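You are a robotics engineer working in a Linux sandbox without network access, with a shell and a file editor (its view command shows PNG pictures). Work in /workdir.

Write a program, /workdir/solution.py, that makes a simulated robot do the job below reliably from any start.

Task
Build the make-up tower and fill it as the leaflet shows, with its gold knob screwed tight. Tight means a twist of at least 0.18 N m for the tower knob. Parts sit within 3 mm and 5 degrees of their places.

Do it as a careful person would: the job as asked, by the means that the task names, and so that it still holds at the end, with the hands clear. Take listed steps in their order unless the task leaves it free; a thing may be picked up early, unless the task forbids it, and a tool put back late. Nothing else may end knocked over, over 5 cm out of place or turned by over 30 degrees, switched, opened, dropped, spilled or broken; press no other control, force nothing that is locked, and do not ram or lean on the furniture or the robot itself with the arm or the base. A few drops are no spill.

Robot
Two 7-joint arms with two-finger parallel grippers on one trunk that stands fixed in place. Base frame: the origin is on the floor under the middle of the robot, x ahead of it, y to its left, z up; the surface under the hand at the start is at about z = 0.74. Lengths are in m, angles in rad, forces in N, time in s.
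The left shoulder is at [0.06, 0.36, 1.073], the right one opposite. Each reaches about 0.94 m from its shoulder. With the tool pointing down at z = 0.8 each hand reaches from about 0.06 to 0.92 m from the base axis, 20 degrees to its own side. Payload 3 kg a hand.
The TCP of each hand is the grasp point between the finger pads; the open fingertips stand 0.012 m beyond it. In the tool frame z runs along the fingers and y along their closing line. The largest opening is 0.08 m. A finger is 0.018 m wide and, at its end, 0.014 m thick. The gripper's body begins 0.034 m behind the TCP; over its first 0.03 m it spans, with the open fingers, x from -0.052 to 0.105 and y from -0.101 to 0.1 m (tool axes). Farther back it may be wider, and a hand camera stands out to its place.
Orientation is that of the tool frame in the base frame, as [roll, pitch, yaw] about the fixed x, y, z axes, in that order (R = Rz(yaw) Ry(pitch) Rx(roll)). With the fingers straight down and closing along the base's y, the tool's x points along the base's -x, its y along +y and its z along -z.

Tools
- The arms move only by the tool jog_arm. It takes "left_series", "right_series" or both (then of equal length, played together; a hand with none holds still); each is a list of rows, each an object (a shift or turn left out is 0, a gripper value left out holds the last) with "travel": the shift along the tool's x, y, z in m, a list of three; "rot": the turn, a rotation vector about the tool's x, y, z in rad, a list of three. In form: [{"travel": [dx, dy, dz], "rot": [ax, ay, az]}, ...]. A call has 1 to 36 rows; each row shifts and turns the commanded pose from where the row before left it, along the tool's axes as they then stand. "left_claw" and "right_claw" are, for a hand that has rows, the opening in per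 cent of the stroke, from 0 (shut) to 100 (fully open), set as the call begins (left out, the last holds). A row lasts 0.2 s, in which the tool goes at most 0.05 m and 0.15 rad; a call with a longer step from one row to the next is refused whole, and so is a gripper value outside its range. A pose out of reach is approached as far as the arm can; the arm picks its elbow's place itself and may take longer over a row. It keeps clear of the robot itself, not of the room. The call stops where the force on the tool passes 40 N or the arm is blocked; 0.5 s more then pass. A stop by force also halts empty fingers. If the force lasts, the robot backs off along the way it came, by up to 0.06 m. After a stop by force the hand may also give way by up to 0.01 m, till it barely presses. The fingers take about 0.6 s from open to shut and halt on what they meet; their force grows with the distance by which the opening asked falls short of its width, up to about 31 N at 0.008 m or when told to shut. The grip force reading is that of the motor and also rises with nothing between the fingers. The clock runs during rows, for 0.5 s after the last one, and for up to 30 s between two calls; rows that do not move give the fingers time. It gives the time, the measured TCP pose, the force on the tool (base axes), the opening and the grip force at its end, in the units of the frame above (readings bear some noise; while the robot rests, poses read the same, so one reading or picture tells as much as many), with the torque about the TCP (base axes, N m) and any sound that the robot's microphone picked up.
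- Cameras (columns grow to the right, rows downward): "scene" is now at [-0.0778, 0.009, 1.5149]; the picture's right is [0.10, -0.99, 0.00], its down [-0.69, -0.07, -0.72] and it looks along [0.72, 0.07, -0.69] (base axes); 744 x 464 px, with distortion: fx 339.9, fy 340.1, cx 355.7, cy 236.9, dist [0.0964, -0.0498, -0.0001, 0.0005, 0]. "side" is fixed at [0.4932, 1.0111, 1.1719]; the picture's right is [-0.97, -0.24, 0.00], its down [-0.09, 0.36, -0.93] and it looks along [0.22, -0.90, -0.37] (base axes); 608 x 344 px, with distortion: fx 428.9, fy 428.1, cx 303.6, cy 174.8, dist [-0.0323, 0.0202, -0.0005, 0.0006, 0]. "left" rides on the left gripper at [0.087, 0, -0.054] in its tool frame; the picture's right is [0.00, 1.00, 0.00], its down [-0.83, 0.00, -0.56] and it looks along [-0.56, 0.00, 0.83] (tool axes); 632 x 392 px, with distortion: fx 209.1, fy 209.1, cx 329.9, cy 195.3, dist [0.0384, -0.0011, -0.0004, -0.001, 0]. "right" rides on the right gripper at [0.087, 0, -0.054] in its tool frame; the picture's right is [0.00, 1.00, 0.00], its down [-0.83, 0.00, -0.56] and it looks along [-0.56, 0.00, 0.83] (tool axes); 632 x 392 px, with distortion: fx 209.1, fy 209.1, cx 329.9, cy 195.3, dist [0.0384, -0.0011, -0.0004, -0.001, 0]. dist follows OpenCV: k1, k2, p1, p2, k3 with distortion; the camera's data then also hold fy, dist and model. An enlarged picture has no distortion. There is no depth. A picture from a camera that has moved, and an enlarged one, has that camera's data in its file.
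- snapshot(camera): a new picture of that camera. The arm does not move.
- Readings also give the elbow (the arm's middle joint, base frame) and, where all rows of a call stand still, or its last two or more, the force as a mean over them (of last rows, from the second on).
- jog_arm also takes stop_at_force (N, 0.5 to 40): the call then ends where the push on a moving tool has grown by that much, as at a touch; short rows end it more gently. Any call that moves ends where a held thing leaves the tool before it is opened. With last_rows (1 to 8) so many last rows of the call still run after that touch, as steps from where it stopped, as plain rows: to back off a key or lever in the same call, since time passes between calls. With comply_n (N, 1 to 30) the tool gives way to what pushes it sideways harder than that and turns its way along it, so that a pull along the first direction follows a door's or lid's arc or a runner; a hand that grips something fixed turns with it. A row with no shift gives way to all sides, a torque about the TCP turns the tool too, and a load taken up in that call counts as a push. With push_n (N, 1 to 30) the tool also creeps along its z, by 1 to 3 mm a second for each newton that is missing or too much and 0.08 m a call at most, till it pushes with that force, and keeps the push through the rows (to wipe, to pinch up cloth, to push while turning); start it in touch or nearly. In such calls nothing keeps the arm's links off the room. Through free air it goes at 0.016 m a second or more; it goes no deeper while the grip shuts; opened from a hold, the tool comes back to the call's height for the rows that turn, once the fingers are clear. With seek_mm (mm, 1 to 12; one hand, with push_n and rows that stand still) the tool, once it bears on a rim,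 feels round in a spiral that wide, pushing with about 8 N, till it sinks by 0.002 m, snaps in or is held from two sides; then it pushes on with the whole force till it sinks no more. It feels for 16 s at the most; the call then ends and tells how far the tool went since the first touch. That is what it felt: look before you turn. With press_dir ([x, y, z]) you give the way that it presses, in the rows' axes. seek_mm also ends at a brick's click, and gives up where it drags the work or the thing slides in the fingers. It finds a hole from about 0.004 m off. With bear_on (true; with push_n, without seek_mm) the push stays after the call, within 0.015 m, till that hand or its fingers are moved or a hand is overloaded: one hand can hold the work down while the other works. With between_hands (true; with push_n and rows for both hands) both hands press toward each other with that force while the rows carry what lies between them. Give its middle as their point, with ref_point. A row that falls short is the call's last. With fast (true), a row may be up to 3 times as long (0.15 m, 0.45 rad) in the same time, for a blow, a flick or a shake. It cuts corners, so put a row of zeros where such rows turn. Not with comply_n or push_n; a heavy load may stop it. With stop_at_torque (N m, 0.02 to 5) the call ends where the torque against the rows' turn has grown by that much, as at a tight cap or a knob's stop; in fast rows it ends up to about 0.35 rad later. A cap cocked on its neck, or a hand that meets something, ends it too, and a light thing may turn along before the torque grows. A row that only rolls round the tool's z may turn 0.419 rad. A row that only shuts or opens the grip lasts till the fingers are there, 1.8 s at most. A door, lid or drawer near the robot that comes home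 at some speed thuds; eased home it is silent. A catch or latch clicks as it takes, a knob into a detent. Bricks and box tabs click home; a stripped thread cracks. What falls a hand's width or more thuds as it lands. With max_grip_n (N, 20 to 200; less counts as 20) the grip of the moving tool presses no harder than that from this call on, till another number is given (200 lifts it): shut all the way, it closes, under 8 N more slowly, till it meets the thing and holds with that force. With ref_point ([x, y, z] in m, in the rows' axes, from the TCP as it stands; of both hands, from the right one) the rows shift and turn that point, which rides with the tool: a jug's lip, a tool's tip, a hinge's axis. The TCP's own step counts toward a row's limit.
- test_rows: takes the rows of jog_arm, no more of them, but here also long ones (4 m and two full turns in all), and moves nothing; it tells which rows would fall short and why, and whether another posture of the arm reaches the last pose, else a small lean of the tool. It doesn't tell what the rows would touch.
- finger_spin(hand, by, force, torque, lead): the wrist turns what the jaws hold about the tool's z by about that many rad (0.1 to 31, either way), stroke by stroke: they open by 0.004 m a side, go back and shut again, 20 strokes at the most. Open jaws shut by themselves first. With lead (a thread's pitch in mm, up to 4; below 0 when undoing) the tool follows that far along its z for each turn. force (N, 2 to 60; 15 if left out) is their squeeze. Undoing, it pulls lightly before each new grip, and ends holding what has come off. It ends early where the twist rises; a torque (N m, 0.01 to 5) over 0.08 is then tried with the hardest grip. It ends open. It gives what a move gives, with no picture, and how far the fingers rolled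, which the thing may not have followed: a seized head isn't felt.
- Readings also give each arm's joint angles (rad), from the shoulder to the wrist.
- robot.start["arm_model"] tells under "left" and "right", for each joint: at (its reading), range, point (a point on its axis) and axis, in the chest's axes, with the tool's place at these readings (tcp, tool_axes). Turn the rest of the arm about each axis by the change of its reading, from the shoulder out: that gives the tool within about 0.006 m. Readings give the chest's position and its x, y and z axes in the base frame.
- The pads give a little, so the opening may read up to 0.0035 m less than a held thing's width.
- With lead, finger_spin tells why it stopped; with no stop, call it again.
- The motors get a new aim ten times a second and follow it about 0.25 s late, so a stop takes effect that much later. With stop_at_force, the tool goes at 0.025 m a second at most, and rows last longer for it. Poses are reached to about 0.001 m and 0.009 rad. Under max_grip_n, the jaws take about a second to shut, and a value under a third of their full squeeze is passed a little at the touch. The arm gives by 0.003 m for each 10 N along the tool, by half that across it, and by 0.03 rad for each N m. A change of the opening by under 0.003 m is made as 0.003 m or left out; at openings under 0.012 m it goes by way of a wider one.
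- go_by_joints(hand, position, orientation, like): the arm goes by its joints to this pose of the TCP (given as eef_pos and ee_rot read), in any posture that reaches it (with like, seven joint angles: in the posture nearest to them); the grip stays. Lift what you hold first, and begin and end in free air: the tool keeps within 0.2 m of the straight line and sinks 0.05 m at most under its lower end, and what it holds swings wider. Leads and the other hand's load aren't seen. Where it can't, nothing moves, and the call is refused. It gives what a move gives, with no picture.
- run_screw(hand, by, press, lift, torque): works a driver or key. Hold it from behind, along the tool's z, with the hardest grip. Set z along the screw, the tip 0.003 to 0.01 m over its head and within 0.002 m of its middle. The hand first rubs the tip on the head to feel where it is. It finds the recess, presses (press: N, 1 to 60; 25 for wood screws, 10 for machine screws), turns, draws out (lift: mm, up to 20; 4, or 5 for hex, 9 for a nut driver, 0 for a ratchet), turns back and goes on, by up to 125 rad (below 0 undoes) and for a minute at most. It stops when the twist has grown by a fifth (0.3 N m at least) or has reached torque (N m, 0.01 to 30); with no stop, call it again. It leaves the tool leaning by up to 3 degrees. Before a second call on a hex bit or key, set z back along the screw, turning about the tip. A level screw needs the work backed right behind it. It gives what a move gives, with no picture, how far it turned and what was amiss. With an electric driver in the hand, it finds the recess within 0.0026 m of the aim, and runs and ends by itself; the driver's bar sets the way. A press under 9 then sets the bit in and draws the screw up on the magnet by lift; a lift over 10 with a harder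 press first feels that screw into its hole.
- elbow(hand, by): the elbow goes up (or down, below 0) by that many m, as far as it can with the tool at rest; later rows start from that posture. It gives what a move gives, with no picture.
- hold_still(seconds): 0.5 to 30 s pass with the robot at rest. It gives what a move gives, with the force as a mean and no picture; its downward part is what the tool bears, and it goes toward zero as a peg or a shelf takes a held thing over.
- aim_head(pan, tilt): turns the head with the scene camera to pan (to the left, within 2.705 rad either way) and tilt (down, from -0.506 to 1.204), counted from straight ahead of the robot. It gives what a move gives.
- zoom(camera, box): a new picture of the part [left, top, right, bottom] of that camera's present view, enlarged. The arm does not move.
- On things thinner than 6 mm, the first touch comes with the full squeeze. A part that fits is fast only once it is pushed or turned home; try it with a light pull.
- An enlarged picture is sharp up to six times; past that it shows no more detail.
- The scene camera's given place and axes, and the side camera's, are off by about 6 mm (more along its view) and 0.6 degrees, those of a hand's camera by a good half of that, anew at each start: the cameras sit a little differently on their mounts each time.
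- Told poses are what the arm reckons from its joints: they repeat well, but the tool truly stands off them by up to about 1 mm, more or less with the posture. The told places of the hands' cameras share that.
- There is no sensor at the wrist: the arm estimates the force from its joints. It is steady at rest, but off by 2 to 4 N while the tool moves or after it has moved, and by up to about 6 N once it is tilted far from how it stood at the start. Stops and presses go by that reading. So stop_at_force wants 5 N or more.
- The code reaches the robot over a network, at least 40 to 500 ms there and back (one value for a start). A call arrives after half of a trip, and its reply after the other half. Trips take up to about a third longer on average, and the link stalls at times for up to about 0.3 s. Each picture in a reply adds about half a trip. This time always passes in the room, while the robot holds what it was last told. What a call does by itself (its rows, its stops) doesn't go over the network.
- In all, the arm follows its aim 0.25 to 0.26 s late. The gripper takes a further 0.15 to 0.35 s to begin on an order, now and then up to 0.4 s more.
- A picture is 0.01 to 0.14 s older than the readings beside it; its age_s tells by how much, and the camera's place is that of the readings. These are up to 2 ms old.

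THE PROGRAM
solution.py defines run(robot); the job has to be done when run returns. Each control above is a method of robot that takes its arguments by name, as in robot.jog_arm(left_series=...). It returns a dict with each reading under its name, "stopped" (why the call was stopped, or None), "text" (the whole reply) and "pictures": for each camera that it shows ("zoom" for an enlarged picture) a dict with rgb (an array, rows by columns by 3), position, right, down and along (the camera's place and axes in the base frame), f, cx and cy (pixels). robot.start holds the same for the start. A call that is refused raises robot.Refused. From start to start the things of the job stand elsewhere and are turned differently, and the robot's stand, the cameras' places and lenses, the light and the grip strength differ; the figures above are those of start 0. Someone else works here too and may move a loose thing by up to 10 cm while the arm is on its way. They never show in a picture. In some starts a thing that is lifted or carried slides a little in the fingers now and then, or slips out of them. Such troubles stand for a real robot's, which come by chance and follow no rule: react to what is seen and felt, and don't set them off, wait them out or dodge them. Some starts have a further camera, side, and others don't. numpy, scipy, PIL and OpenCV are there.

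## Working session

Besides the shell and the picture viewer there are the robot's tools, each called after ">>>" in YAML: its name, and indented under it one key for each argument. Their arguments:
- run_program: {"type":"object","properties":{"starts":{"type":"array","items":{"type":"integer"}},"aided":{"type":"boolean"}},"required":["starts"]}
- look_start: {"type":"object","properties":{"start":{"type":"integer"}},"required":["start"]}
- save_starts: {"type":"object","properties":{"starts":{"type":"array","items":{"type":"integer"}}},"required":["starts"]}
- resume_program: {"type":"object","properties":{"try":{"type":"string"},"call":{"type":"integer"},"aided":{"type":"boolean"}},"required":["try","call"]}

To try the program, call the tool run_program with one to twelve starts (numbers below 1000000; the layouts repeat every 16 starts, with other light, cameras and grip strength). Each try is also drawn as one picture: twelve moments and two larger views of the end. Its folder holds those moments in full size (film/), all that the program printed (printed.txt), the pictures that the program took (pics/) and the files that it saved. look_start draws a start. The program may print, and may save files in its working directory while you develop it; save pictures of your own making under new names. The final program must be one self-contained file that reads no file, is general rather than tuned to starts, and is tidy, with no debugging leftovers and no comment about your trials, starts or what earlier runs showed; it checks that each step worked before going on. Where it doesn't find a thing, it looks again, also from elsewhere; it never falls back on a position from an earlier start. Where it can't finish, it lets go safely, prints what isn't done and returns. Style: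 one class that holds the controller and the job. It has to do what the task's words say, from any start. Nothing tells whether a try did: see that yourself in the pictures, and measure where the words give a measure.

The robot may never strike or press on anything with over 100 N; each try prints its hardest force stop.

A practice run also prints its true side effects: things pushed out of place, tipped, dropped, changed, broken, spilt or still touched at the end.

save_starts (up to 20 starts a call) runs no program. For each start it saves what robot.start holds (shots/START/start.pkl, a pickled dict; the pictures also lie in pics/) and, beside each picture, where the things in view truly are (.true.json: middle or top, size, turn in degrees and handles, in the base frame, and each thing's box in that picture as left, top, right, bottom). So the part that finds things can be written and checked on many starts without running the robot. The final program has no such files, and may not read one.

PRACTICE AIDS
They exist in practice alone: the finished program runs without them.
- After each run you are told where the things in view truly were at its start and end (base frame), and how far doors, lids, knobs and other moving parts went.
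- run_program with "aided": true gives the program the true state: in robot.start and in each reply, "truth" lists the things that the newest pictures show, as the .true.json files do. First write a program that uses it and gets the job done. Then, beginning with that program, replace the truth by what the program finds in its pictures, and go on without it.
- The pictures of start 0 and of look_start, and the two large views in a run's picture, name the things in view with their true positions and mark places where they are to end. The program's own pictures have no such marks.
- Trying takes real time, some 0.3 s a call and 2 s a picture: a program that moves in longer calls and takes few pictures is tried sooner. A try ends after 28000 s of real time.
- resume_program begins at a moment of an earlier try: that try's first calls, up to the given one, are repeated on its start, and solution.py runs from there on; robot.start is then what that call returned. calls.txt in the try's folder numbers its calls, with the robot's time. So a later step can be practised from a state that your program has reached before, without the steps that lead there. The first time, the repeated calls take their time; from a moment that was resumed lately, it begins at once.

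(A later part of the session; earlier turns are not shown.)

```bash
cd /workdir && cat src/d_job.py | sed -n 1,420p
```

```text
# ------------------------------------------------------------------ the job

ROWS_PER_CALL = 36
FULL_OPENING = 80.0
ARM_PLAY = np.array([0.4, 0.4, 0.5, 0.005, 0.005, 0.005])
PAD_BOX = (180, 220, 480, 380)
OVERVIEW_BOXES = [(0, 62, 350, 278), (282, 62, 632, 278)]

# Poses of the left hand as x, y, z and yaw; the right hand's are their mirror images.
PARKED = (440, 380, 1150, 0)
LOOKOUTS = [(580, 300, 1120, 0), (730, 200, 1080, -QUARTER), (720, 160, 1080, -3.0), (680, 450, 1080, 0)]
# The sides from which a camera is shown a thing: yaw, tilt, greatest distance from the shoulder,
# height over the thing's foot, and how far the hand stands back if the thing is tall.
SIDES = [(0, 0.3, 700, 180, 130), (0, 0, 760, 150, 0), (-QUARTER, 0, 770, 150, 130), (-3.1, -0.35, 800, 160, 130)]

KNOB_PITCH = 1.25
KNOB_TORQUE = 0.3
MOST_SETBACKS_IN_A_ROW = 10
MOST_TAKES_IN_A_ROW = 25


def station_of(hand, station):
    x, y, z, yaw = station
    return pose_of((x, hand.side * y, z), tool_axes(hand.side * yaw))


class Setback(Exception):
    """A step did not work out; the job goes on from a new look at the table."""


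class TowerBuilder:
    """Holds the robot, what is known of the table, and the steps of the job."""

    def __init__(self, robot):
        self.robot = robot
        self.hands = [Record(name=name, side=side, part=None, hold=None, grip=None, offset=np.zeros(3), calibrated=False)
                      for name, side in (('left', 1), ('right', -1))]
        self.note(robot.start)
        for hand in self.hands:
            hand.aim = hand.tool
            hand.lens = lens = robot.start['pictures'][hand.name]
            axes = Rotation.from_matrix(np.array([lens['right'], lens['down'], lens['along']]).T).as_matrix()
            hand.mount = hand.told_mount = inverse(hand.tool) @ pose_of(1000 * np.array(lens['position']), axes)
            hand.easy_joints = list(robot.start[hand.name + '_joint angles'])
            hand.shoulder = 1000 * np.add(robot.start['chest position'], robot.start['arm_model'][hand.name]['point'][0])
        self.loose, self.tower = [], []
        self.table, self.free_cells, self.foreign = None, None, np.zeros((0, 6))
        self.tried_takes, self.suspect, self.hindrance = [], None, None
        self.lost_at, self.searched = {}, {kind: [] for kind in HOLDS}
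        self.margins, self.tiers_are_square, self.tower_has_moved = USUAL_MARGINS, False, False

    # -------------------------------------------------------------- moving

    def note(self, reply):
        self.reply, self.at_rest = reply, False
        for hand in self.hands:
            axes = Rotation.from_euler('xyz', reply[hand.name + '_ee_rot']).as_matrix()
            hand.tool = pose_of(1000 * np.array(reply[hand.name + '_eef_pos']) - hand.offset, axes)
            hand.gap, hand.elbow = 1000 * reply[hand.name + '_finger_gap'], 1000 * np.array(reply[hand.name + '_elbow'])

    def jog(self, hand, poses, opening=None, **options):
        """Takes the tool through the poses, a row for each. Tells whether nothing stopped it."""
        if opening is not None:
            options[hand.name + '_claw'] = 100 * opening / FULL_OPENING
        for first in range(0, len(poses), ROWS_PER_CALL):
            batch = poses[first:first + ROWS_PER_CALL]
            steps = [inverse(before) @ after for before, after in zip([hand.aim, *batch], batch)]
            rows = [{'travel': (step[:3, 3] / 1000).tolist(), 'rot': vector_of(step[:3, :3]).tolist()} for step in steps]
            self.note(self.robot.jog_arm(**{hand.name + '_series': rows}, **options))
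            DEV.jog(self, hand, batch[-1], len(rows), options)  #DEV
            self.hindrance = self.reply['stopped'] or ('out of reach' if 'out of reach' in self.reply['text'] else None)
            hand.aim = hand.tool if self.hindrance else batch[-1]
            self.check_hold()
            if self.hindrance:
                return False
        return True

    def check_hold(self):
        told_lost = 'left the tool' in (self.reply['stopped'] or '')
        for hand in self.hands:
            if hand.part and (told_lost or hand.gap < 0.4 * hand.hold.width):
                part, hand.part = hand.part, None
                self.lost_at[part.kind], self.searched[part.kind] = hand.tool[:3, 3], []
                raise Setback(f'the {part.kind} has slipped out of the fingers')

    def move(self, hand, waypoints, row_shift=ROW_SHIFT, **options):
        """Goes straight from waypoint to waypoint, slowing down at each."""
        poses = [hand.aim]
        for waypoint in waypoints:
            poses += paced(hand, [poses[-1], waypoint], row_shift)
        return self.jog(hand, poses[1:], **options)

    def set_opening(self, hand, opening, **options):
        self.jog(hand, [hand.aim], opening, **options)

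    def rest(self):
        """Lets the arms come to rest, and allows for where they stand off their aims by more than their play."""
        if not self.at_rest:
            self.note(self.robot.hold_still(seconds=0.5))
            self.at_rest = True
            self.check_hold()
            for hand in self.hands:
                error = inverse(hand.aim) @ hand.tool
                error = np.r_[error[:3, 3], vector_of(error[:3, :3])]
                hand.aim = twisted(hand.aim, error - np.clip(error, -ARM_PLAY, ARM_PLAY))

    def travel(self, hand, goal, opening=None):
        """Goes to the goal or as near above it as is safe. A shoulder that has swung round, where its
        joints would run into their stops, is first turned back."""
        joints = self.reply[hand.name + '_joint angles']
        if max(abs(joints[0]), abs(joints[2])) > 1.7:
            self.cross(hand, station_of(hand, LOOKOUTS[0]))
            self.note(self.robot.go_by_joints(hand=hand.name, position=list(self.reply[hand.name + '_eef_pos']),
                                              orientation=list(self.reply[hand.name + '_ee_rot']), like=hand.easy_joints))
            DEV.say('NOTE unwound', hand.name, np.array(joints), np.array(self.reply[hand.name + '_joint angles']), self.reply['stopped'])  #DEV
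            hand.aim = hand.tool
            self.check_hold()
        self.cross(hand, goal, opening)

    def cross(self, hand, goal, opening=None):
        """Goes up and across, over all that is in the way. If it is stopped, it goes back the way it came."""
        points = [hand_points(gap, 12) for gap in {hand.gap, opening or hand.gap}]
        if hand.part:
            points += [apply(hand.grip, hand.part.model.hull), apply(hand.grip, hand.part.model.skin[:, :3])]
        still_out = [kind for kind in HOLDS if sum(part.kind == kind for part in self.tower) < COUNTS[kind]]
        floor = TABLE_Z + 12 + max((MODELS[kind].height for kind in still_out), default=0)
        way = way_over(hand, goal, np.vstack(points), self.walls(), floor)
        pace = CARRYING_SHIFT if hand.part else ROW_SHIFT
        rising = paced(hand, [hand.aim, way[0]], min(pace, 30)) if distance(hand.aim, way[0]) > 1 else []
        if not self.jog(hand, rising + paced(hand, way, pace), opening):
            hindrance, passed = self.hindrance, np.argmin([rows_needed(hand, hand.aim, pose) for pose in way])
            if passed:
                self.jog(hand, paced(hand, [hand.aim, *way[passed - 1::-1]], pace))
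            self.raise_elbow(hand)
            raise Setback(f'the {hand.name} hand was stopped on its way: {hindrance}')
        if distance(hand.tool, way[-1]) > 15 or angle_between(hand.tool, way[-1]) > 0.1:
            raise Setback(f'the {hand.name} hand fell short')
        self.raise_elbow(hand)

    def raise_elbow(self, hand):
        """Brings back up an elbow that has drifted sideways, where it could meet a wall."""
        x, y, _ = wrist_of(hand, hand.tool)[0] - hand.shoulder
        if abs((hand.elbow - hand.shoulder)[:2] @ [-y, x]) > 60 * np.hypot(x, y):
            DEV.elbow(self, hand, 'before')  #DEV
            self.note(self.robot.elbow(hand=hand.name, by=0.2))
            DEV.elbow(self, hand, 'after')  #DEV

    def lower(self, hand, goal):
        """Goes over the goal and then down to it, feeling for anything in the way."""
        above = shifted(goal, UP * max(0, hand.aim[2, 3] - goal[2, 3]))
        if not self.move(hand, [above, goal], 12, stop_at_force=9):
            raise Setback(f'the {hand.name} hand was stopped on its way down: {self.hindrance}')

    def go_to_station(self, hand, station):
        goal = station_of(hand, station)
        if distance(hand.tool, goal) > 20:
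            self.travel(hand, goal, None if hand.part else FULL_OPENING)

    def make_way_for(self, hand):
        for other in self.hands:
            if other is not hand:
                self.go_to_station(other, PARKED)

    # -------------------------------------------------------------- looking

    def zoom(self, hand, box):
        picture = self.robot.zoom(camera=hand.name, box=[float(side) for side in box])['pictures']['zoom']
        return make_view(picture, hand)

    def look(self, hand, points):
        """An enlarged picture of these points."""
        self.rest()
        seen = apply(inverse(hand.tool @ hand.mount), points)
        rays = np.clip(seen[:, :2] / np.maximum(seen[:, 2:], 5), -1.6, 1.6)
        lens = hand.lens
        pixels = rays * (1 + lens['dist'][0] * (rays ** 2).sum(1, keepdims=True)) * lens['f'] + [lens['cx'], lens['cy']]
        size = np.array(lens['rgb'].shape[1::-1])
        low, high = np.clip([pixels.min(0) - 8, pixels.max(0) + 8], 0, size)
        half = np.maximum(high - low, size / 6) / 2
        middle = np.clip((low + high) / 2, half, size - half)
        return self.zoom(hand, [*(middle - half), *(middle + half)])

    def look_at(self, hand, thing):
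        return self.look(hand, apply(thing.pose, thing.model.hull))

    def overview(self, lookout):
        """Views of the table from the empty hands; they take turns at the lookouts that lie close together."""
        views = []
        for hand in [hand for hand in self.hands if not hand.part]:
            for other in sorted(self.hands, key=lambda other: other.side * other.tool[1, 3]):
                self.go_to_station(other, lookout if other is hand or lookout is LOOKOUTS[0] and not other.part else PARKED)
            self.rest()
            views += [self.zoom(hand, box) for box in OVERVIEW_BOXES]
        return views

    def things(self, but=None):
        return [thing for thing in self.tower + self.loose if thing is not but]

    def in_sight(self, but=None):
        """All things that can hide others, with those in the hands."""
        held = [make_thing(hand.part.kind, hand.tool @ hand.grip) for hand in self.hands if hand.part not in (None, but)]
        return self.things(but) + held

    def walls(self, but=None):
        return np.vstack([uprights(self.things(but)), self.foreign])

    def part(self, kind):
        """The tower's part of this kind."""
        return next(part for part in self.tower if part.kind == kind)

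    def move_thing(self, thing, pose):
        """Gives a thing a new pose, along with all that it carries in the tower."""
        motion, moved = pose @ inverse(thing.pose), [thing]
        for part in self.tower:
            if part.parent in moved:
                moved.append(part)
        for part in moved:
            part.pose = motion @ part.pose

    def refit(self, thing, views, freedom, reaches=(6, 3, 2, 1.2, 0.7, 0.5), turns=(0,)):
        """Fits a thing anew, beginning at each of these turns about its axis."""
        freedom = np.array(freedom) * [1, 1, 1, 1, 1, shows_turn(thing)]
        starts = [thing.pose @ pose_of(rotation=about_z(turn)) for turn in turns]
        fit = best_supported(fit_edges(thing.model, start, views, self.in_sight(thing), freedom, reaches)
                             for start in starts)
        DEV.fit(self, 'refit', thing, views, fit)  #DEV
        if fit.support < 0.3 or fit.count < 15:
            raise Setback(f'the {thing.kind} is not where it was')
        self.move_thing(thing, fit.pose)

    def follow_tower(self, guide, goal, view, freedom, reaches=(6, 3, 2, 1.2, 0.7, 0.5)):
        """Fits the tower anew by its guide, unless the held part hides that. Gives where the goal then is."""
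        place = inverse(guide.pose) @ goal
        if len(edge_samples(view, guide.model, guide.pose, self.in_sight(guide))[0]) > 60:
            self.refit(guide, [view], freedom, reaches)
        return guide.pose @ place

    def check_surroundings(self, hand, spot):
        """Makes sure that nothing has been moved near the spot."""
        view = self.look(hand, spot + lattice((-170, 0, 170), (-170, 0, 170), [0]))
        for thing in self.loose:
            if thing.kind != 'rack' and np.linalg.norm((thing.pose[:3, 3] - spot)[:2]) < 240:
                others = self.in_sight(thing)
                DEV.around(thing, colour_match(thing, [view], others))  #DEV
                if (colour_match(thing, [view], others) < -0.4
                        and fit_edges(thing.model, thing.pose, [view], others, STANDING_STILL, (2, 1.2)).support < 0.55):
                    raise Setback(f'a {thing.kind} has been moved')

    def circle_round(self, hand, points, tall=False):
        """Views of these points from several sides."""
        self.make_way_for(hand)
        x, y, _ = points.mean(0) - hand.shoulder
        bearing, foot, views = np.arctan2(y, x), max(points[:, 2].min(), TABLE_Z), []
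        for yaw, tilt, farthest, height, back in SIDES:
            spot = [x, y] - polar(back * tall, bearing + hand.side * yaw)
            spot = hand.shoulder[:2] + spot * min(1, farthest / np.linalg.norm(spot))
            self.travel(hand, pose_of((*spot, foot + height), tool_axes(bearing + hand.side * yaw, tilt)))
            views.append(self.look(hand, points))
        return views

    def distances_from_shoulders(self, spots):
        return np.array([np.linalg.norm((spots - hand.shoulder)[:, :2], axis=1) for hand in self.hands])

    def hand_near(self, spot):
        return min(self.hands, key=lambda hand: np.linalg.norm(spot - hand.shoulder))

    # -------------------------------------------------------------- finding the parts

    def calibrate(self):
        """Finds how the hands' cameras sit on their mounts, from their own pads and from the base."""
        views = self.overview(LOOKOUTS[0])
        for hand in self.hands:
            if not hand.calibrated:
                hand.pads = [self.zoom(hand, PAD_BOX)]
                rough_mount(hand, hand.pads)
                hand.table_colour = table_colour([view for view in views if view.hand is hand])
        shape = MODELS['base']
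        places = likely_places(shape, stances_of(shape), views, self.masks(views), 1)
        if not places:
            raise Setback('the base is not to be seen')
        pose = fit_any_turn(shape, places[0], views, []).pose
        for hand in self.hands:
            if not hand.calibrated:
                views, rough = self.circle_round(hand, apply(pose, shape.hull)), hand.mount
                fit = best_supported(fit_mount(hand, rough, hand.pads, views, shape, start)
                                     for start in turned_starts(shape, pose))
                fit = fit_mount(hand, fit.mount, hand.pads, views, shape, fit.pose)
                DEV.say('calibrated', hand.name, fit.support, fit.pose[:3, 3], (inverse(hand.told_mount) @ hand.mount)[:3, 3])  #DEV
                if fit.support < 0.6:
                    raise Setback(f'the {hand.name} camera does not see the base where it was')
                known = any(other.calibrated for other in self.hands) and distance(pose, fit.pose) < 3
                pose = pose_of((*(pose if known else fit.pose)[:2, 3], TABLE_Z), fit.pose[:3, :3])
                hand.calibrated, hand.offset = True, (fit.pose - pose)[:3, 3]
                hand.aim = shifted(hand.aim, -hand.offset)
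                self.note(self.reply)

    def look_round(self):
        """Finds the tower and the standing parts anew, from as many lookouts as it takes. Gives the views."""
        views = []
        for lookout in LOOKOUTS:
            views += self.overview(lookout)
            remembered, self.loose = self.loose, []
            if self.tower:
                self.find_tower(views)
            self.find_standing(views, remembered)
            DEV.survey(self, views)  #DEV
            if not any(self.missing(kind) for kind in HOLDS):
                break
        return views

    def glance_round(self):
        """Looks for what has been moved while one hand is full. What the other cannot see counts as still there."""
        known, views = self.loose, self.look_round()
        for thing in known:
            if (self.missing(thing.kind) and self.has_room(thing.model, thing.pose)
                    and colour_match(thing, views, self.in_sight()) > -0.3):
                self.loose.append(thing)

    def survey(self):
        """Finds all the parts and maps the table. What may be the suspect, the part that
        has last slipped or not been taken, gets a close look."""
        suspect, self.suspect = self.suspect, None
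        trusted = [thing for thing in self.loose if thing is not suspect]
        self.loose = [thing for thing in self.loose if thing is not suspect or not has_fallen(thing)]
        views = self.look_round()
        if self.table is None:
            self.map_out(views)
        doubtful = [thing for thing in self.loose if suspect and thing.kind == suspect.kind
                    and all(distance(thing.pose, other.pose) > 7 for other in trusted if other.kind == thing.kind)]
        self.loose = [thing for thing in self.loose if thing not in doubtful]
        for thing in doubtful:
            self.examine(thing)
        for kind in HOLDS:
            if self.missing(kind):
                self.find_fallen(kind, views)
        self.map_out(views)

    def map_out(self, views):
        self.table, foreign = map_table(views, self.things())
        self.free_cells = self.table & ~foreign
        self.foreign = foreign_uprights(foreign | beyond_table_ends(self.table))
        DEV.map(self, self.table, foreign)  #DEV

    def missing(self, kind):
        """How many parts of a kind are not accounted for."""
        return COUNTS[kind] - sum(thing.kind == kind for thing in self.in_sight())

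    def find_tower(self, views):
        """Follows the tower if it has been moved."""
        base = self.tower[0]
        shape = assembly([(part.model, inverse(base.pose) @ part.pose) for part in self.tower], QUARTER)
        known, fit = (fit_edges(shape, base.pose, views, [], ON_TABLE, reaches) for reaches in ((1.2,), (3, 2, 1.2, 0.7)))
        if fit.support < 0.5:
            masks = [explained(view, []) for view in views]
            places = likely_places(shape, [pose_of(UP * TABLE_Z, base.pose[:3, :3])], views, masks, 1)
            fit = best_supported(fit_any_turn(shape, pose, views, []) for pose in [base.pose, *places])
        DEV.lines.append(f'tower {known.support:.2f} {fit.support:.2f} {distance(fit.pose, base.pose):.1f}')  #DEV
        elsewhere = distance(fit.pose, base.pose) > 4 or angle_between(fit.pose, base.pose) > 0.05
        if elsewhere and fit.support > known.support + 0.1:
            self.move_thing(base, on_table(fit.pose))
            self.tower_has_moved = True

    def find_standing(self, views, remembered):
        """Finds the parts that stand on the table or in the rack, or still lie where they have fallen."""
        for kind in COUNTS:
            shape = self.rack_as_left(remembered) if kind == 'rack' else MODELS[kind]
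            known = [thing for thing in remembered if thing.kind == kind]
            self.loose += [thing for thing in known
                           if has_fallen(thing) and colour_match(thing, views, self.in_sight()) > 0.3]
            if kind == 'divider':
                self.adopt_racked(views)
            if self.missing(kind):
                places = likely_places(shape, stances_of(shape), views, self.masks(views), self.missing(kind) + 3)
                self.adopt(kind, shape, places + [settled(thing.pose) for thing in known if not has_fallen(thing)], views)

    def find_fallen(self, kind, views):
        """Examines the spots, on the table or on other things, where the views show a kind's paints:
        first those near where such a part was lost, last those that have been examined in vain."""
        shape, walls = MODELS[kind], uprights(self.things())
        cells = MAP_CELLS[self.table.ravel() & (self.distances_from_shoulders(MAP_CELLS).min(0) < 920)]
        tops = np.full(len(cells), TABLE_Z)
        for wall in walls:
            tops = np.maximum(tops, wall[5] * (sideways_gaps(cells, wall[None])[:, 0] < 25))
        points = np.vstack([cells[tops + shape.height / 2 + 12 > TABLE_Z + z] + UP * z for z in np.arange(3, 250, 7.0)])
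        odds = 1 / (1 + np.sum((points - self.lost_at.get(kind, points))[:, :2] ** 2, axis=1) / 250 ** 2)
        for spot in self.searched[kind]:
            odds[np.linalg.norm(points - spot, axis=1) < 35] *= 0.4
        for spot in likely_spots(shape, points, odds, views, self.masks(views), self.missing(kind) + 3):
            if self.missing(kind) and not self.examine(make_thing(kind, pose_of(spot - shape.centre))):
                self.searched[kind].append(spot)

    def examine(self, thing):
        """Looks closely, from several sides, for a part that may lie in any way near its pose.
        Tells whether it is there, and then counts it as loose."""
        shape, spot, foreign = thing.model, centre_of(thing), self.foreign
        reach = np.hypot(shape.radius, shape.height / 2) + 20
        self.foreign = np.vstack([foreign, [*spot[:2], *spot[:2], reach, spot[2] + shape.height]])
        views = self.circle_round(self.hand_near(spot), spot + lattice(*[(-reach, reach)] * 3) * [1, 1, 0.5])
        self.foreign = foreign
        self.adopt_racked(views, spot)
        if not self.missing(thing.kind):
            return True
        fit = fit_any_attitude(shape, thing.pose, views, self.in_sight())
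        DEV.fallen(self, thing, views, fit)  #DEV
        there = is_convincing(fit) and fit.colour > 0.2
        if there:
            thing.pose = settled(fit.pose)
            self.loose.append(thing)
        return there

    def examine_anew(self, thing):
        """Finds how a part has come to lie after the fingers have left it."""
        self.loose.remove(thing)
        if not self.examine(thing):
            raise Setback(f'the {thing.kind} is not where it was put')

    @staticmethod
    def rack_as_left(things):
```

```bash
cd /workdir && sed -n 420,700p src/d_job.py
```

```text
    def rack_as_left(things):
        """The model of the rack with the dividers that it held among these things."""
        racks, dividers = ([thing.pose for thing in things if thing.kind == kind] for kind in ('rack', 'divider'))
        return loaded_rack([place for place in RACK_PLACES
                            if not racks or any(distance(racks[0] @ pose_of(place), pose) < 10 for pose in dividers)])

    def masks(self, views, more=()):
        """The pixels that tell nothing about a further part."""
        return [explained(view, [*self.in_sight(), *more]) for view in views]

    def adopt(self, kind, shape, poses, views):
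        """Takes those of the poses at which the views bear a missing part out, the best first."""
        fits = [fit_any_turn(shape, pose, views, self.in_sight()) for pose in poses if self.has_room(shape, pose)]
        while fits and self.missing(kind):
            masks = self.masks(views)
            for fit in fits:
                fit.colour = colour_score(shape, fit.pose, views, masks)
            DEV.adopt(kind, fits, list(filter(is_convincing, fits)), self.missing(kind) == 1)  #DEV
            fits = sorted(filter(is_convincing, fits), key=lambda fit: fit.colour + fit.support)
            if fits:
                self.loose.append(make_thing(kind, fits.pop().pose))
            fits = [fit for fit in fits if self.has_room(shape, fit.pose)]

    def slots(self):
        """An upright divider for each of the rack's slots."""
        return [make_thing('divider', rack.pose @ pose_of(place))
                for rack in self.loose if rack.kind == 'rack' for place in RACK_PLACES]

    def adopt_racked(self, views, spot=None):
        """Finds anew the dividers that stand in the rack's slots, or in those near a spot."""
        slots, shape, found = self.slots(), MODELS['divider'], []
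        rest = [thing for thing in self.in_sight() if not any(stands_in(thing, slot.pose) for slot in slots)]
        for slot in slots:
            if spot is None or np.linalg.norm(centre_of(slot) - spot) < 80:
                self.loose = [thing for thing in self.loose if not stands_in(thing, slot.pose)]
                others = rest + [other for other in slots if other is not slot]
                masks = [explained(view, others) for view in views]
                fits = [fit_edges(shape, slot.pose @ stance, views, others, IN_SLOT, (2, 1.2, 0.7), slot.pose)
                        for stance in SLOT_STANCES]
                for fit in fits:
                    fit.colour = colour_score(shape, fit.pose, views, masks)
                DEV.lines.append('|'.join(f'{100 * fit.colour:.0f}/{100 * fit.support:.0f}' for fit in fits))  #DEV
                fits = [fit for fit in fits if fit.colour > -0.1 and fit.support > 0.68]
                found += sorted(fits, key=lambda fit: fit.support)[-1:]
        found.sort(key=lambda fit: -fit.support - fit.colour)
        self.loose += [make_thing('divider', fit.pose) for fit in found[:self.missing('divider')]]

    def has_room(self, shape, pose):
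        core = apply(pose, shape.centre + 0.6 * (shape.hull - shape.centre))
        return clearance(np.vstack([core, apply(pose, shape.centre)]), uprights(self.things())) > 0

    # -------------------------------------------------------------- choosing grips and places

    def plan(self, thing, goals, fetching=False, ignored=()):
        """The hand, the grip and the poses in which a thing is best taken and put at one of the goals."""
        walls = np.vstack([uprights([other for other in self.things(thing) if other not in ignored]), self.foreign])
        options = fallen_options(thing, goals) if has_fallen(thing) else standing_options(thing, goals, fetching)
        if fetching or has_fallen(thing):
            options += dragging_options(thing, self.hand_near(centre_of(thing)).shoulder, walls)
        if has_fallen(thing):
            # The fingertips may come right down onto what it lies on.
            walls[walls[:, 5] < centre_of(thing)[2] + 2, 5] -= 4.5
        best = Record(cost=np.inf)
        for option, hand in product(sorted(options, key=lambda option: option.cost), self.hands):
            if option.cost >= best.cost or not option.puts:
                continue
            points = option.hold.points
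            takes = [self.trouble(hand, pose @ option.grip, points, walls) for pose in option.takes]
            if option.cost + min(takes) >= best.cost:
                continue
            puts = [self.trouble(hand, pose @ option.grip, points, walls)
                    + self.righting_trouble(hand, thing, pose, points, walls) for pose in option.puts]
            cost = option.cost + min(takes) + min(puts)
            if cost < best.cost:
                best = Record(cost=cost, thing=thing, hand=hand, hold=option.hold, grip=option.grip,
                              take=option.takes[np.argmin(takes)], put=option.puts[np.argmin(puts)])
        return best

    def trouble(self, hand, tool, points, walls):
        """What a pose costs a hand; more for each time that one like it has been tried in vain."""
        tries = sum(other is hand and distance(tool, tried) < 20 and angle_between(tool, tried) < 0.3
                    for other, tried in self.tried_takes)
        return awkwardness(hand, tool, points, walls, self.margins) + 3 * tries

    def righting_trouble(self, hand, thing, pose, points, walls):
        """What it will cost a hand to get at a part from its top, if that is put down lying; more where that was tried."""
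        if lean(pose) < 1:
            return 0
        spot, yaw = apply(pose, thing.model.centre) + 15 * UP, np.arctan2(-pose[1, 2], -pose[0, 2])
        tries = sum(np.linalg.norm(tried[:3, 3] - spot) < 50 for _, tried in self.tried_takes)
        steep, flat = (awkwardness(hand, pose_of(spot, tool_axes(yaw, tilt)), points, walls) for tilt in (0.5, 0.8))
        return min(flat, steep + 6, 12) + 6 * tries

    def table_room(self):
        """For each cell of the map, how far it is from the table's edge and from foreign things."""
        cells = np.pad(self.free_cells, 1).astype(np.uint8)
        return cv2.distanceTransform(cells, cv2.DIST_L2, 5)[1:-1, 1:-1].ravel() * MAP_STEP

    def free_spots(self, thing, keep_clear=()):
        """Poses on the table, a few near ones for each hand, where a thing can stand well apart
        from all else. Standing up one that has fallen takes more room and more reach to spare."""
        margin, farthest, weight = (120, 670, 10) if has_fallen(thing) and thing.model.radius < 40 else (70, 740, 5)
        spots = MAP_CELLS[self.table_room() > thing.model.radius + margin - 25]
        gaps = sideways_gaps(spots, np.vstack([self.walls(thing), *keep_clear])).min(1) - thing.model.radius
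        spots, gaps = spots[gaps > 25], gaps[gaps > 25]
        shortfalls = np.maximum(0, margin - gaps) + np.maximum(0, self.distances_from_shoulders(spots) - farthest)
        costs = np.linalg.norm(spots - thing.pose[:3, 3], axis=1) + weight * shortfalls
        return [pose_of(spots[i]) for hand_costs in costs for i in best_apart(spots, -hand_costs, margin / 1.5, 3)]

    def choose_work_place(self, base):
        """Where both hands reach all of the tower and the least has to be put aside. Gives that too."""
        spots = MAP_CELLS[self.table_room() > base.model.radius + 10]
        others = self.things(base)
        gaps = np.array([sideways_gaps(spots, uprights([thing])).min(1) for thing in others]) - base.model.radius
        farness = self.distances_from_shoulders(spots).max(0)
        trouble = np.array([{'rack': 1000, 'large tier': 3}.get(thing.kind, 1) for thing in others])
        costs = np.maximum(0, farness - 715) / 22 + trouble @ (gaps < 22) + 0.004 * np.maximum(0, 60 - gaps).sum(0)
        best = costs.argmin()
        return pose_of(spots[best]), [thing for thing, gap in zip(others, gaps[:, best]) if gap < 22]

    # -------------------------------------------------------------- taking and placing

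    def side_views(self, hand, thing, tool):
        """A view from beside this tool pose, if from there the thing shows only its edge."""
        if not shows_edge_only(thing, hand.hold):
            return []
        sides = [tool @ pose_of((0, aside, 0)) for aside in (-70, 70)]
        self.travel(hand, max(sides, key=lambda side: spare_reach(hand, side)), hand.hold.opening)
        return [self.look_at(hand, thing)]

    def close_on(self, plan):
        """Brings the fingers round a thing as planned, allowing for where it is seen to be, and shuts them."""
        hand, thing, grip = plan.hand, plan.thing, plan.grip
        DEV.plan(self, plan)  #DEV
        if len(self.tried_takes) >= MOST_TAKES_IN_A_ROW:
            raise Setback('all these takes have brought no further part into the tower')
        thing.pose, hand.hold, opening, self.suspect = plan.take, plan.hold, plan.hold.opening, thing
        self.tried_takes.append((hand, thing.pose @ grip))
        self.make_way_for(hand)
        views = self.side_views(hand, thing, thing.pose @ grip)
        self.travel(hand, thing.pose @ grip, opening)
        self.check_surroundings(hand, thing.pose[:3, 3])
        self.refit(thing, [*views, self.look_at(hand, thing)], STANDING)
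        self.lower(hand, shifted(thing.pose @ grip, UP * 2 * has_fallen(thing)))
        self.refit(thing, [*views, self.look_at(hand, thing)], STANDING_STILL, (3, 2, 1.2, 0.7, 0.5))
        if has_fallen(thing):
            self.move(hand, [shifted(thing.pose @ grip, -UP * 1.5)], 2, stop_at_force=8)
        elif distance(hand.tool, thing.pose @ grip) > 1:
            self.move(hand, [thing.pose @ grip], 5)
        self.set_opening(hand, 0, max_grip_n=plan.hold.squeeze)

    def drag(self, plan):
        """Drags a part along the table, pinched between the fingers or pressed down by them."""
        hand, thing = plan.hand, plan.thing
        self.close_on(plan)
        if plan.hold is RAKE:
            self.move(hand, [shifted(hand.aim, -UP * 2 * RAKE_HOVER)], 2, stop_at_force=8)
        self.move(hand, [shifted(hand.aim, UP * (-1.5 if plan.hold is RAKE else 2))])
        dragged = inverse(hand.tool) @ thing.pose
        self.move(hand, [shifted(hand.aim, (plan.put - plan.take)[:3, 3])], CARRYING_SHIFT, stop_at_force=12)
        thing.pose = hand.tool @ dragged
        self.set_opening(hand, plan.hold.opening)
        self.travel(hand, hand.aim)
        self.set_opening(hand, FULL_OPENING)
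        self.examine_anew(thing)

    def pick(self, plan):
        """Takes a thing as planned and notes how it sits in the fingers."""
        hand, thing = plan.hand, plan.thing
        self.close_on(plan)
        if not -(8 if thing.kind == 'pot' else 3.8) < hand.gap - plan.hold.width < 1.5:
            raise Setback(f'the fingers did not close on the {thing.kind}')
        (self.tower if thing in self.tower else self.loose).remove(thing)
        hand.part, hand.grip, hand.taken_at = thing, centred(plan.hold, inverse(hand.tool) @ thing.pose), hand.tool

    def follow_grip(self, hand, view):
        """Allows for any slide of the held part in the fingers, and tells whether the view bears its pose out.
        They flatten a pot a little. A divider that is held by its faces shows only its edge, which tells too little."""
        part, others = hand.part, self.things()
        part.pose = hand.tool @ hand.grip
        pose = hand.tool @ np.diag([1, 0.96 if part.kind == 'pot' else 1, 1, 1]) @ hand.grip
        frame = pose_of(hand.tool[:3, 3], about_z(heading(hand.tool)))
        freedom = np.array(HELD) * [1, 1, 1, 1, 1, part.model.period > 0]
        fit = fit_edges(part.model, pose, [view], others, freedom, (1.2, 0.7, 0.5), frame)
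        DEV.fit(self, 'grip', Record(**{**vars(part), 'pose': pose}), [view], fit, frame)  #DEV
        if shows_edge_only(part, hand.hold) or fit.count < 15 or fit.support > 0.85:
            return True
        starts = [(0, (10, 5, 2, 1.2, 0.7, 0.5, 0.5)), *[(slide, (1.2, 0.7, 0.5)) for slide in np.arange(-4.5, 14, 1.5)]]
        slid = best_supported(fit_edges(part.model, shifted(pose, -UP * slide), [view], others, freedom, reaches, frame)
                              for slide, reaches in starts)
        DEV.fit(self, 'slid', Record(**{**vars(part), 'pose': pose}), [view], slid, frame)  #DEV
        if slid.support > max(0.4, fit.support + 0.12):
            hand.grip = inverse(hand.tool) @ slid.pose @ inverse(pose) @ part.pose
            DEV.say('  SLID', part.kind)  #DEV
        return slid.support > 0.4

    def bring(self, hand, goal, hover, guide=None):
        """Brings the held part to hover over its place, which moves with the guide. Gives the place."""
        self.travel(hand, goal @ inverse(hand.grip))
        self.check_surroundings(hand, goal[:3, 3])
        if guide:
            goal = self.follow_tower(guide, goal, self.look_at(hand, guide), STANDING_HIGH)
        self.follow_grip(hand, self.look(hand, apply(hand.tool @ hand.grip, hand.part.model.hull)))
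        self.lower(hand, shifted(goal, UP * hover) @ inverse(hand.grip))
        return self.aim(hand, goal, hover, guide)

    def aim(self, hand, goal, hover, guide):
        """Looks at the held part and its place together and lines them up. Gives the place."""
        points = apply(hand.tool @ hand.grip, hand.part.model.hull)
        if guide:
            edges = apply(guide.pose, guide.model.edges[:, :3])
            near = np.linalg.norm((edges - goal[:3, 3])[:, :2], axis=1) < hand.part.model.radius + 45
            points = np.vstack([points, edges[near]])
        view = self.look(hand, points)
        if not self.follow_grip(hand, view) and guide:
            raise Setback(f'the {hand.part.kind} does not sit in the fingers as it should')
        if guide:
            goal = self.follow_tower(guide, goal, view, STANDING_STILL, (2, 1.2, 0.7, 0.5))
        self.move(hand, [shifted(goal, UP * hover) @ inverse(hand.grip)], 5)
        return goal

    def press(self, hand, goal, beyond=5.0, force=10):
        """Lowers the held part till it bears. Gives how far it then stands above its place."""
        self.move(hand, [shifted(goal, -UP * beyond) @ inverse(hand.grip)], 2, stop_at_force=force)
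        proud = (hand.tool @ hand.grip)[2, 3] - goal[2, 3]
        DEV.press(self, hand, goal)  #DEV
        if hand.tool[2, 3] > hand.aim[2, 3] + 1:
            self.move(hand, [shifted(hand.aim, UP * (hand.tool - hand.aim)[2, 3])])
        return proud

    def release(self, hand):
        """Lets go of the held part, which counts as loose until it is seen in its place."""
        part = hand.part
        part.pose = hand.tool @ hand.grip
        hand.part = None
        self.set_opening(hand, hand.hold.opening)
        self.loose.append(part)
        return part

    def put_on_table(self, hand, goal):
        self.bring(hand, goal, 14 if shows_edge_only(hand.part, hand.hold) else 5)
        self.press(hand, goal, 15)
        part = self.release(hand)
        self.travel(hand, hand.aim)
        if has_fallen(part) or hand.hold in FALLEN_HOLDS[part.kind]:
            self.examine_anew(part)
        else:
            part.pose = on_table(part.pose)
            self.refit(part, [self.look_at(hand, part)], STANDING)

    def put_in_tower(self, hand, goal, step):
        """Pushes the held part home, lets go of it and checks how it sits."""
        guide = self.part(step.parent)
        if step.kind != 'knob' or distance(hand.part.pose, goal) > step.proud:
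            goal = self.push_home(hand, self.bring(hand, goal, step.hover, guide), step, guide)
        if step.kind == 'knob':
            self.screw_tight(hand)
        part = self.release(hand)
        self.travel(hand, hand.aim)
        part.pose = goal
        self.refit(part, [self.look_at(hand, part), *self.side_views(hand, part, hand.aim)], SEATED, (2, 1.2, 0.7, 0.5))
        if not sits_at(part, goal):
            raise Setback(f'the {step.kind} does not sit in its place')
        if 'tier' not in step.kind:
            part.pose = goal
        self.join(part, guide)

    def push_home(self, hand, goal, step, guide):
        """Tries a few times to push the held part into its place. One that keeps stopping
        part of the way in is home as well, but has slid in the fingers."""
        for tries_left in (2, 1, 0):
            if self.press(hand, goal, step.beyond) < (step.proud if tries_left else max(step.proud, step.depth - 3)):
                return goal
            self.move(hand, [shifted(goal, UP * step.hover) @ inverse(hand.grip)], 10)
            goal = self.aim(hand, goal, step.hover, guide)
        raise Setback(f'the {step.kind} does not go into its place')

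    def join(self, part, parent):
        """Counts a loose part as a part of the tower."""
        self.loose.remove(part)
        self.tower.append(part)
```

```bash
cd /workdir && sed -n 700,950p src/d_job.py
```

```text
        self.tower.append(part)
        part.parent, self.tried_takes, self.suspect, self.margins = parent, [], None, USUAL_MARGINS

    def screw_tight(self, hand):
        """Screws the held knob down until it takes the torque."""
        for _ in range(5):
            self.note(self.robot.finger_spin(hand=hand.name, by=25, force=25, torque=KNOB_TORQUE, lead=KNOB_PITCH))
            hand.aim = hand.tool
            DEV.say('spin', hand.tool[:3, 3], hand.gap, self.reply['text'][self.reply['text'].find('fingers rolled'):].replace(chr(10),' | '))  #DEV
            if self.reply['stopped']:
                break
        if 'torque' not in (self.reply['stopped'] or ''):
            self.release(hand)
            raise Setback('the knob does not come tight')

    def measure_tower(self, turns=np.linspace(-0.14, 0.14, 9)):
        """Fits the base and the tiers anew, from several sides and from each of these turns. Gives the views."""
        points = np.vstack([apply(part.pose, part.model.hull) for part in self.tower])
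        views = self.circle_round(self.hand_near(points.mean(0)), points, tall=True)
        for part in self.tower:
            if part.kind in ('base', 'large tier', 'small tier'):
                self.refit(part, views, TWISTED, (2, 2, 1.2, 0.7, 0.5), turns)
        DEV.say('NOTE twists', np.degrees(self.twists()), 'base', self.part('base').pose[:3, 3], np.degrees(heading(self.part('base').pose)))  #DEV
        self.tower_has_moved = False
        return views

    def twists(self):
        """How far each tier is turned against the base."""
        return np.array([wrap(heading(part.pose) - heading(self.tower[0].pose), QUARTER)
                         for part in self.tower if 'tier' in part.kind])

    def square_tiers(self):
        """Tightening the knob turns the tiers within the play of their pegs; this turns them back by the top post."""
        tier = self.part('small tier')
        for _ in range(3):
            self.measure_tower()
            if np.abs(self.twists()).max() < 0.035:
                break
            plan = self.plan(tier, [tier.pose])
            if plan.cost == np.inf:
                break
            hand = plan.hand
            self.make_way_for(hand)
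            self.travel(hand, plan.take @ plan.grip, plan.hold.opening)
            self.lower(hand, plan.take @ plan.grip)
            self.set_opening(hand, 0, max_grip_n=plan.hold.squeeze)
            turn_back = plan.take @ pose_of(rotation=about_z(-self.twists().mean())) @ inverse(plan.take)
            self.jog(hand, between(hand, hand.aim, turn_back @ hand.aim, [0.25, 0.5, 0.75, 1]))
            self.set_opening(hand, plan.hold.opening)
            self.move_thing(self.part('large tier'), turn_back @ self.part('large tier').pose)
        self.tiers_are_square = True

    # -------------------------------------------------------------- the leaflet's steps

    def put_aside(self, thing, keep_clear=()):
        """Stands a thing on a free spot within easy reach. Tells whether there was a way to."""
        plan = self.plan(thing, self.free_spots(thing, keep_clear), fetching=True)
        if plan.cost < np.inf:
            self.carry_to_table(plan)
        return plan.cost < np.inf

    def carry_to_table(self, plan):
        if plan.hold in (PINCH, RAKE):
            self.drag(plan)
        else:
            self.pick(plan)
            self.put_on_table(plan.hand, plan.put)
        self.suspect = None

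    def put_down(self, hand):
        """Sets the held part down on a free spot, from where it is taken anew."""
        part, grip, walls = hand.part, inverse(hand.grip), self.walls()
        part.pose = hand.tool @ hand.grip
        ways = [Record(goal=goal, cost=cost + awkwardness(hand, goal @ grip, hand.hold.points, walls))
                for cost, goals in settings_down(part, hand.hold, grip, self.free_spots(part)) for goal in goals]
        if any(way.cost < np.inf for way in ways):
            self.make_way_for(hand)
            self.put_on_table(hand, min(ways, key=lambda way: way.cost).goal)
            self.suspect = None
        else:
            self.put_back(hand)

    def put_back(self, hand):
        """Lowers the held part where it was taken, till it bears on something, and lets go of it."""
        self.make_way_for(hand)
        self.travel(hand, hand.taken_at)
        self.lower(hand, shifted(hand.taken_at, UP * 20))
        self.press(hand, hand.taken_at @ hand.grip)
        self.suspect = self.release(hand)
        self.travel(hand, hand.aim)

    def clear_lanes(self, thing, places, keep_clear):
        """Puts aside a part that keeps the hands from taking a thing to one of the places, or else to a free spot.
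        Once even tight margins do not do, that may be one out of the tower. Tells whether it could."""
        movable = [other for other in self.loose if other is not thing and other.kind not in ('rack', 'divider')]
        if self.margins is TIGHT_MARGINS:
            movable += [part for part in self.tower if COUNTS[part.kind] > 1]
        movable.sort(key=lambda other: min(distance(other.pose, pose) for pose in [thing.pose, *places]))
        goals = places or self.free_spots(thing)
        plans = (self.plan(thing, goals, not places, movable[:count]) for count in (1, 2, 3, 4, 6, 9))
        plan = next((plan for plan in plans if plan.cost < np.inf), None)
        if not plan:
            return False
        tools = [pose @ plan.grip for pose in (plan.take, plan.put)]
        points = np.vstack([apply(plan.put, thing.model.skin[:, :3]),
                            *[arm_points(plan.hand, tool, plan.hold.points) for tool in tools]])
        lanes = [[*tool[:2, 3], *wrist_of(plan.hand, tool)[0][:2], 110, TABLE_Z] for tool in tools]
        cleared = any(self.put_aside(other, [*keep_clear, *lanes]) for other in movable
                      if clearance(points, uprights([other])) < self.margins.room)
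        if cleared and has_fallen(thing):
            self.examine_anew(thing)
        return cleared

    def clear_way(self, thing, places):
        """Puts aside something that keeps a thing from the places, or that thing itself. Tells whether it could."""
        keep_clear = [[*pose[:2, 3], *pose[:2, 3], 130, TABLE_Z] for pose in (thing.pose, *places)]
        return (places and self.clear_lanes(thing, places, keep_clear) or self.put_aside(thing, keep_clear)
                or self.clear_lanes(thing, (), keep_clear))

    def prepare(self, things, places=(), fetching=False):
        """A plan that takes one of the things to one of the places, or else to a free spot. First moves what
        makes that impossible; where nothing can be moved, the hands make do with tight margins."""
        for _ in range(8):
            plan = min((self.plan(thing, places or self.free_spots(thing), fetching) for thing in things),
                       key=lambda plan: plan.cost)
            if plan.cost < np.inf:
                return plan
            if not any(self.clear_way(thing, places) for thing in things):
                if self.margins is TIGHT_MARGINS:
                    break
                self.margins = TIGHT_MARGINS
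        raise Setback(f'there is no way to take the {things[0].kind} to its place')

    def set_base(self):
        """Clears a work place and stands the base there."""
        base = self.loose_of('base')[0]
        place, in_the_way = self.choose_work_place(base)
        DEV.say('work place', place[:3, 3], [thing.kind for thing in in_the_way])  #DEV
        for thing in in_the_way:
            spots = self.free_spots(thing, [uprights([make_thing('base', place)])])
            self.carry_to_table(self.prepare([thing], spots, fetching=True))
        self.carry_to_table(self.prepare([base], [place]))
        self.join(base, None)

    def loose_of(self, kind):
        things = [thing for thing in self.loose if thing.kind == kind]
        if not things:
            raise Setback(f'no {kind} is to be seen')
        return things

    def open_places(self, step):
        places = [self.part(step.parent).pose @ place for place in step.places]
        return [place for place in places
                if not any(part.kind == step.kind and distance(part.pose, place) < 20 for part in self.tower)]

    def lies_on_tower(self, thing):
        return distance(thing.pose, self.tower[0].pose) < 200 and thing.pose[2, 3] > TABLE_Z + 10

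    def add(self, step):
        """Brings one more part of a step into the tower, or first stands up one that has fallen."""
        things, places = self.loose_of(step.kind), self.open_places(step)
        seated = [thing for thing, place in product(things, places) if step.kind != 'knob' and sits_at(thing, place)]
        standing = [thing for thing in things if not has_fallen(thing)]
        in_the_way = [thing for thing in self.loose if has_fallen(thing) and self.lies_on_tower(thing)]
        if seated:
            self.join(seated[0], self.part(step.parent))
        elif in_the_way or not standing:
            self.carry_to_table(self.prepare(in_the_way or things))
        elif not any(self.put_aside(thing) for thing in things if has_fallen(thing)):
            plan = self.prepare(list(filter(self.lies_on_tower, standing)) or standing, places)
            self.pick(plan)
            self.put_in_tower(plan.hand, plan.put, step)

    def inspect(self):
        """Checks that the finished tower shows all its parts, and takes those that it does not for loose again."""
        views = self.measure_tower(turns=[0])
        DEV.say('NOTE inspect', ' '.join(f'{part.kind[:3]}{100 * colour_match(part, views, self.things(part)):.0f}' for part in self.tower))  #DEV
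        for part in self.tower:
            if COUNTS[part.kind] > 1 and colour_match(part, views, self.things(part)) < -0.42:
                self.tower.remove(part)
                self.loose.append(part)
                raise Setback(f'a {part.kind} has left its place')

    def work(self):
        if not all(hand.calibrated for hand in self.hands):
            self.calibrate()
        for hand in self.hands:
            if hand.part:
                self.glance_round()
                self.put_down(hand)
        self.survey()
        if not self.tower:
            self.set_base()
        elif self.tower_has_moved:
            self.measure_tower()
        while step := next(filter(self.open_places, STEPS), None):
            if step.kind == 'lipstick' and not self.tiers_are_square:
                self.square_tiers()
            self.add(step)
        self.inspect()

    def draw_back(self):
        """Opens the empty hands and lifts them clear of what they were about."""
        for hand in self.hands:
            if hand.hold and not hand.part:
                self.set_opening(hand, max(hand.hold.opening, min(hand.gap + 6, FULL_OPENING)))
                self.move(hand, [shifted(hand.aim, UP * np.clip(1040 - hand.aim[2, 3], 0, 100))], 25)
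                hand.hold = None
        self.rest()

    def attempt(self, action):
        """Tells whether an action went through; prints what kept it from that."""
        try:
            action()
        except (Setback, self.robot.Refused, ValueError) as setback:
            print(f'Setback: {setback}.')
            DEV.setback(self, setback)  #DEV
            return False
        return True

    def leave(self):
        """Sets down whatever is still held and parks the hands."""
        for hand, set_down in product(self.hands, (self.put_down, self.put_back)):
            if hand.part:
                self.attempt(lambda: set_down(hand))
        self.attempt(self.draw_back)
        for hand in self.hands:
            self.attempt(lambda: self.go_to_station(hand, PARKED))

    def report(self):
        lacking = {kind: COUNTS[kind] - sum(part.kind == kind for part in self.tower) for kind in HOLDS}
        faults = [f'{count} x {kind} not in place' for kind, count in lacking.items() if count]
        if not faults and np.abs(self.twists()).max() > np.radians(5):
            faults.append('the tiers are turned against the base')
        print('Not done: ' + ', '.join(faults) + '.' if faults else 'The tower is built and filled, and its knob is tight.')

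    def build(self):
        setbacks, most_parts = 0, 0
        while setbacks < MOST_SETBACKS_IN_A_ROW and not self.attempt(self.work):
            self.attempt(self.draw_back)
            setbacks = 1 if len(self.tower) > most_parts else setbacks + 1
            most_parts = max(most_parts, len(self.tower))
        self.leave()
        self.report()


def run(robot):
    DEV.begin(robot)  #DEV
    TowerBuilder(robot).build()
```

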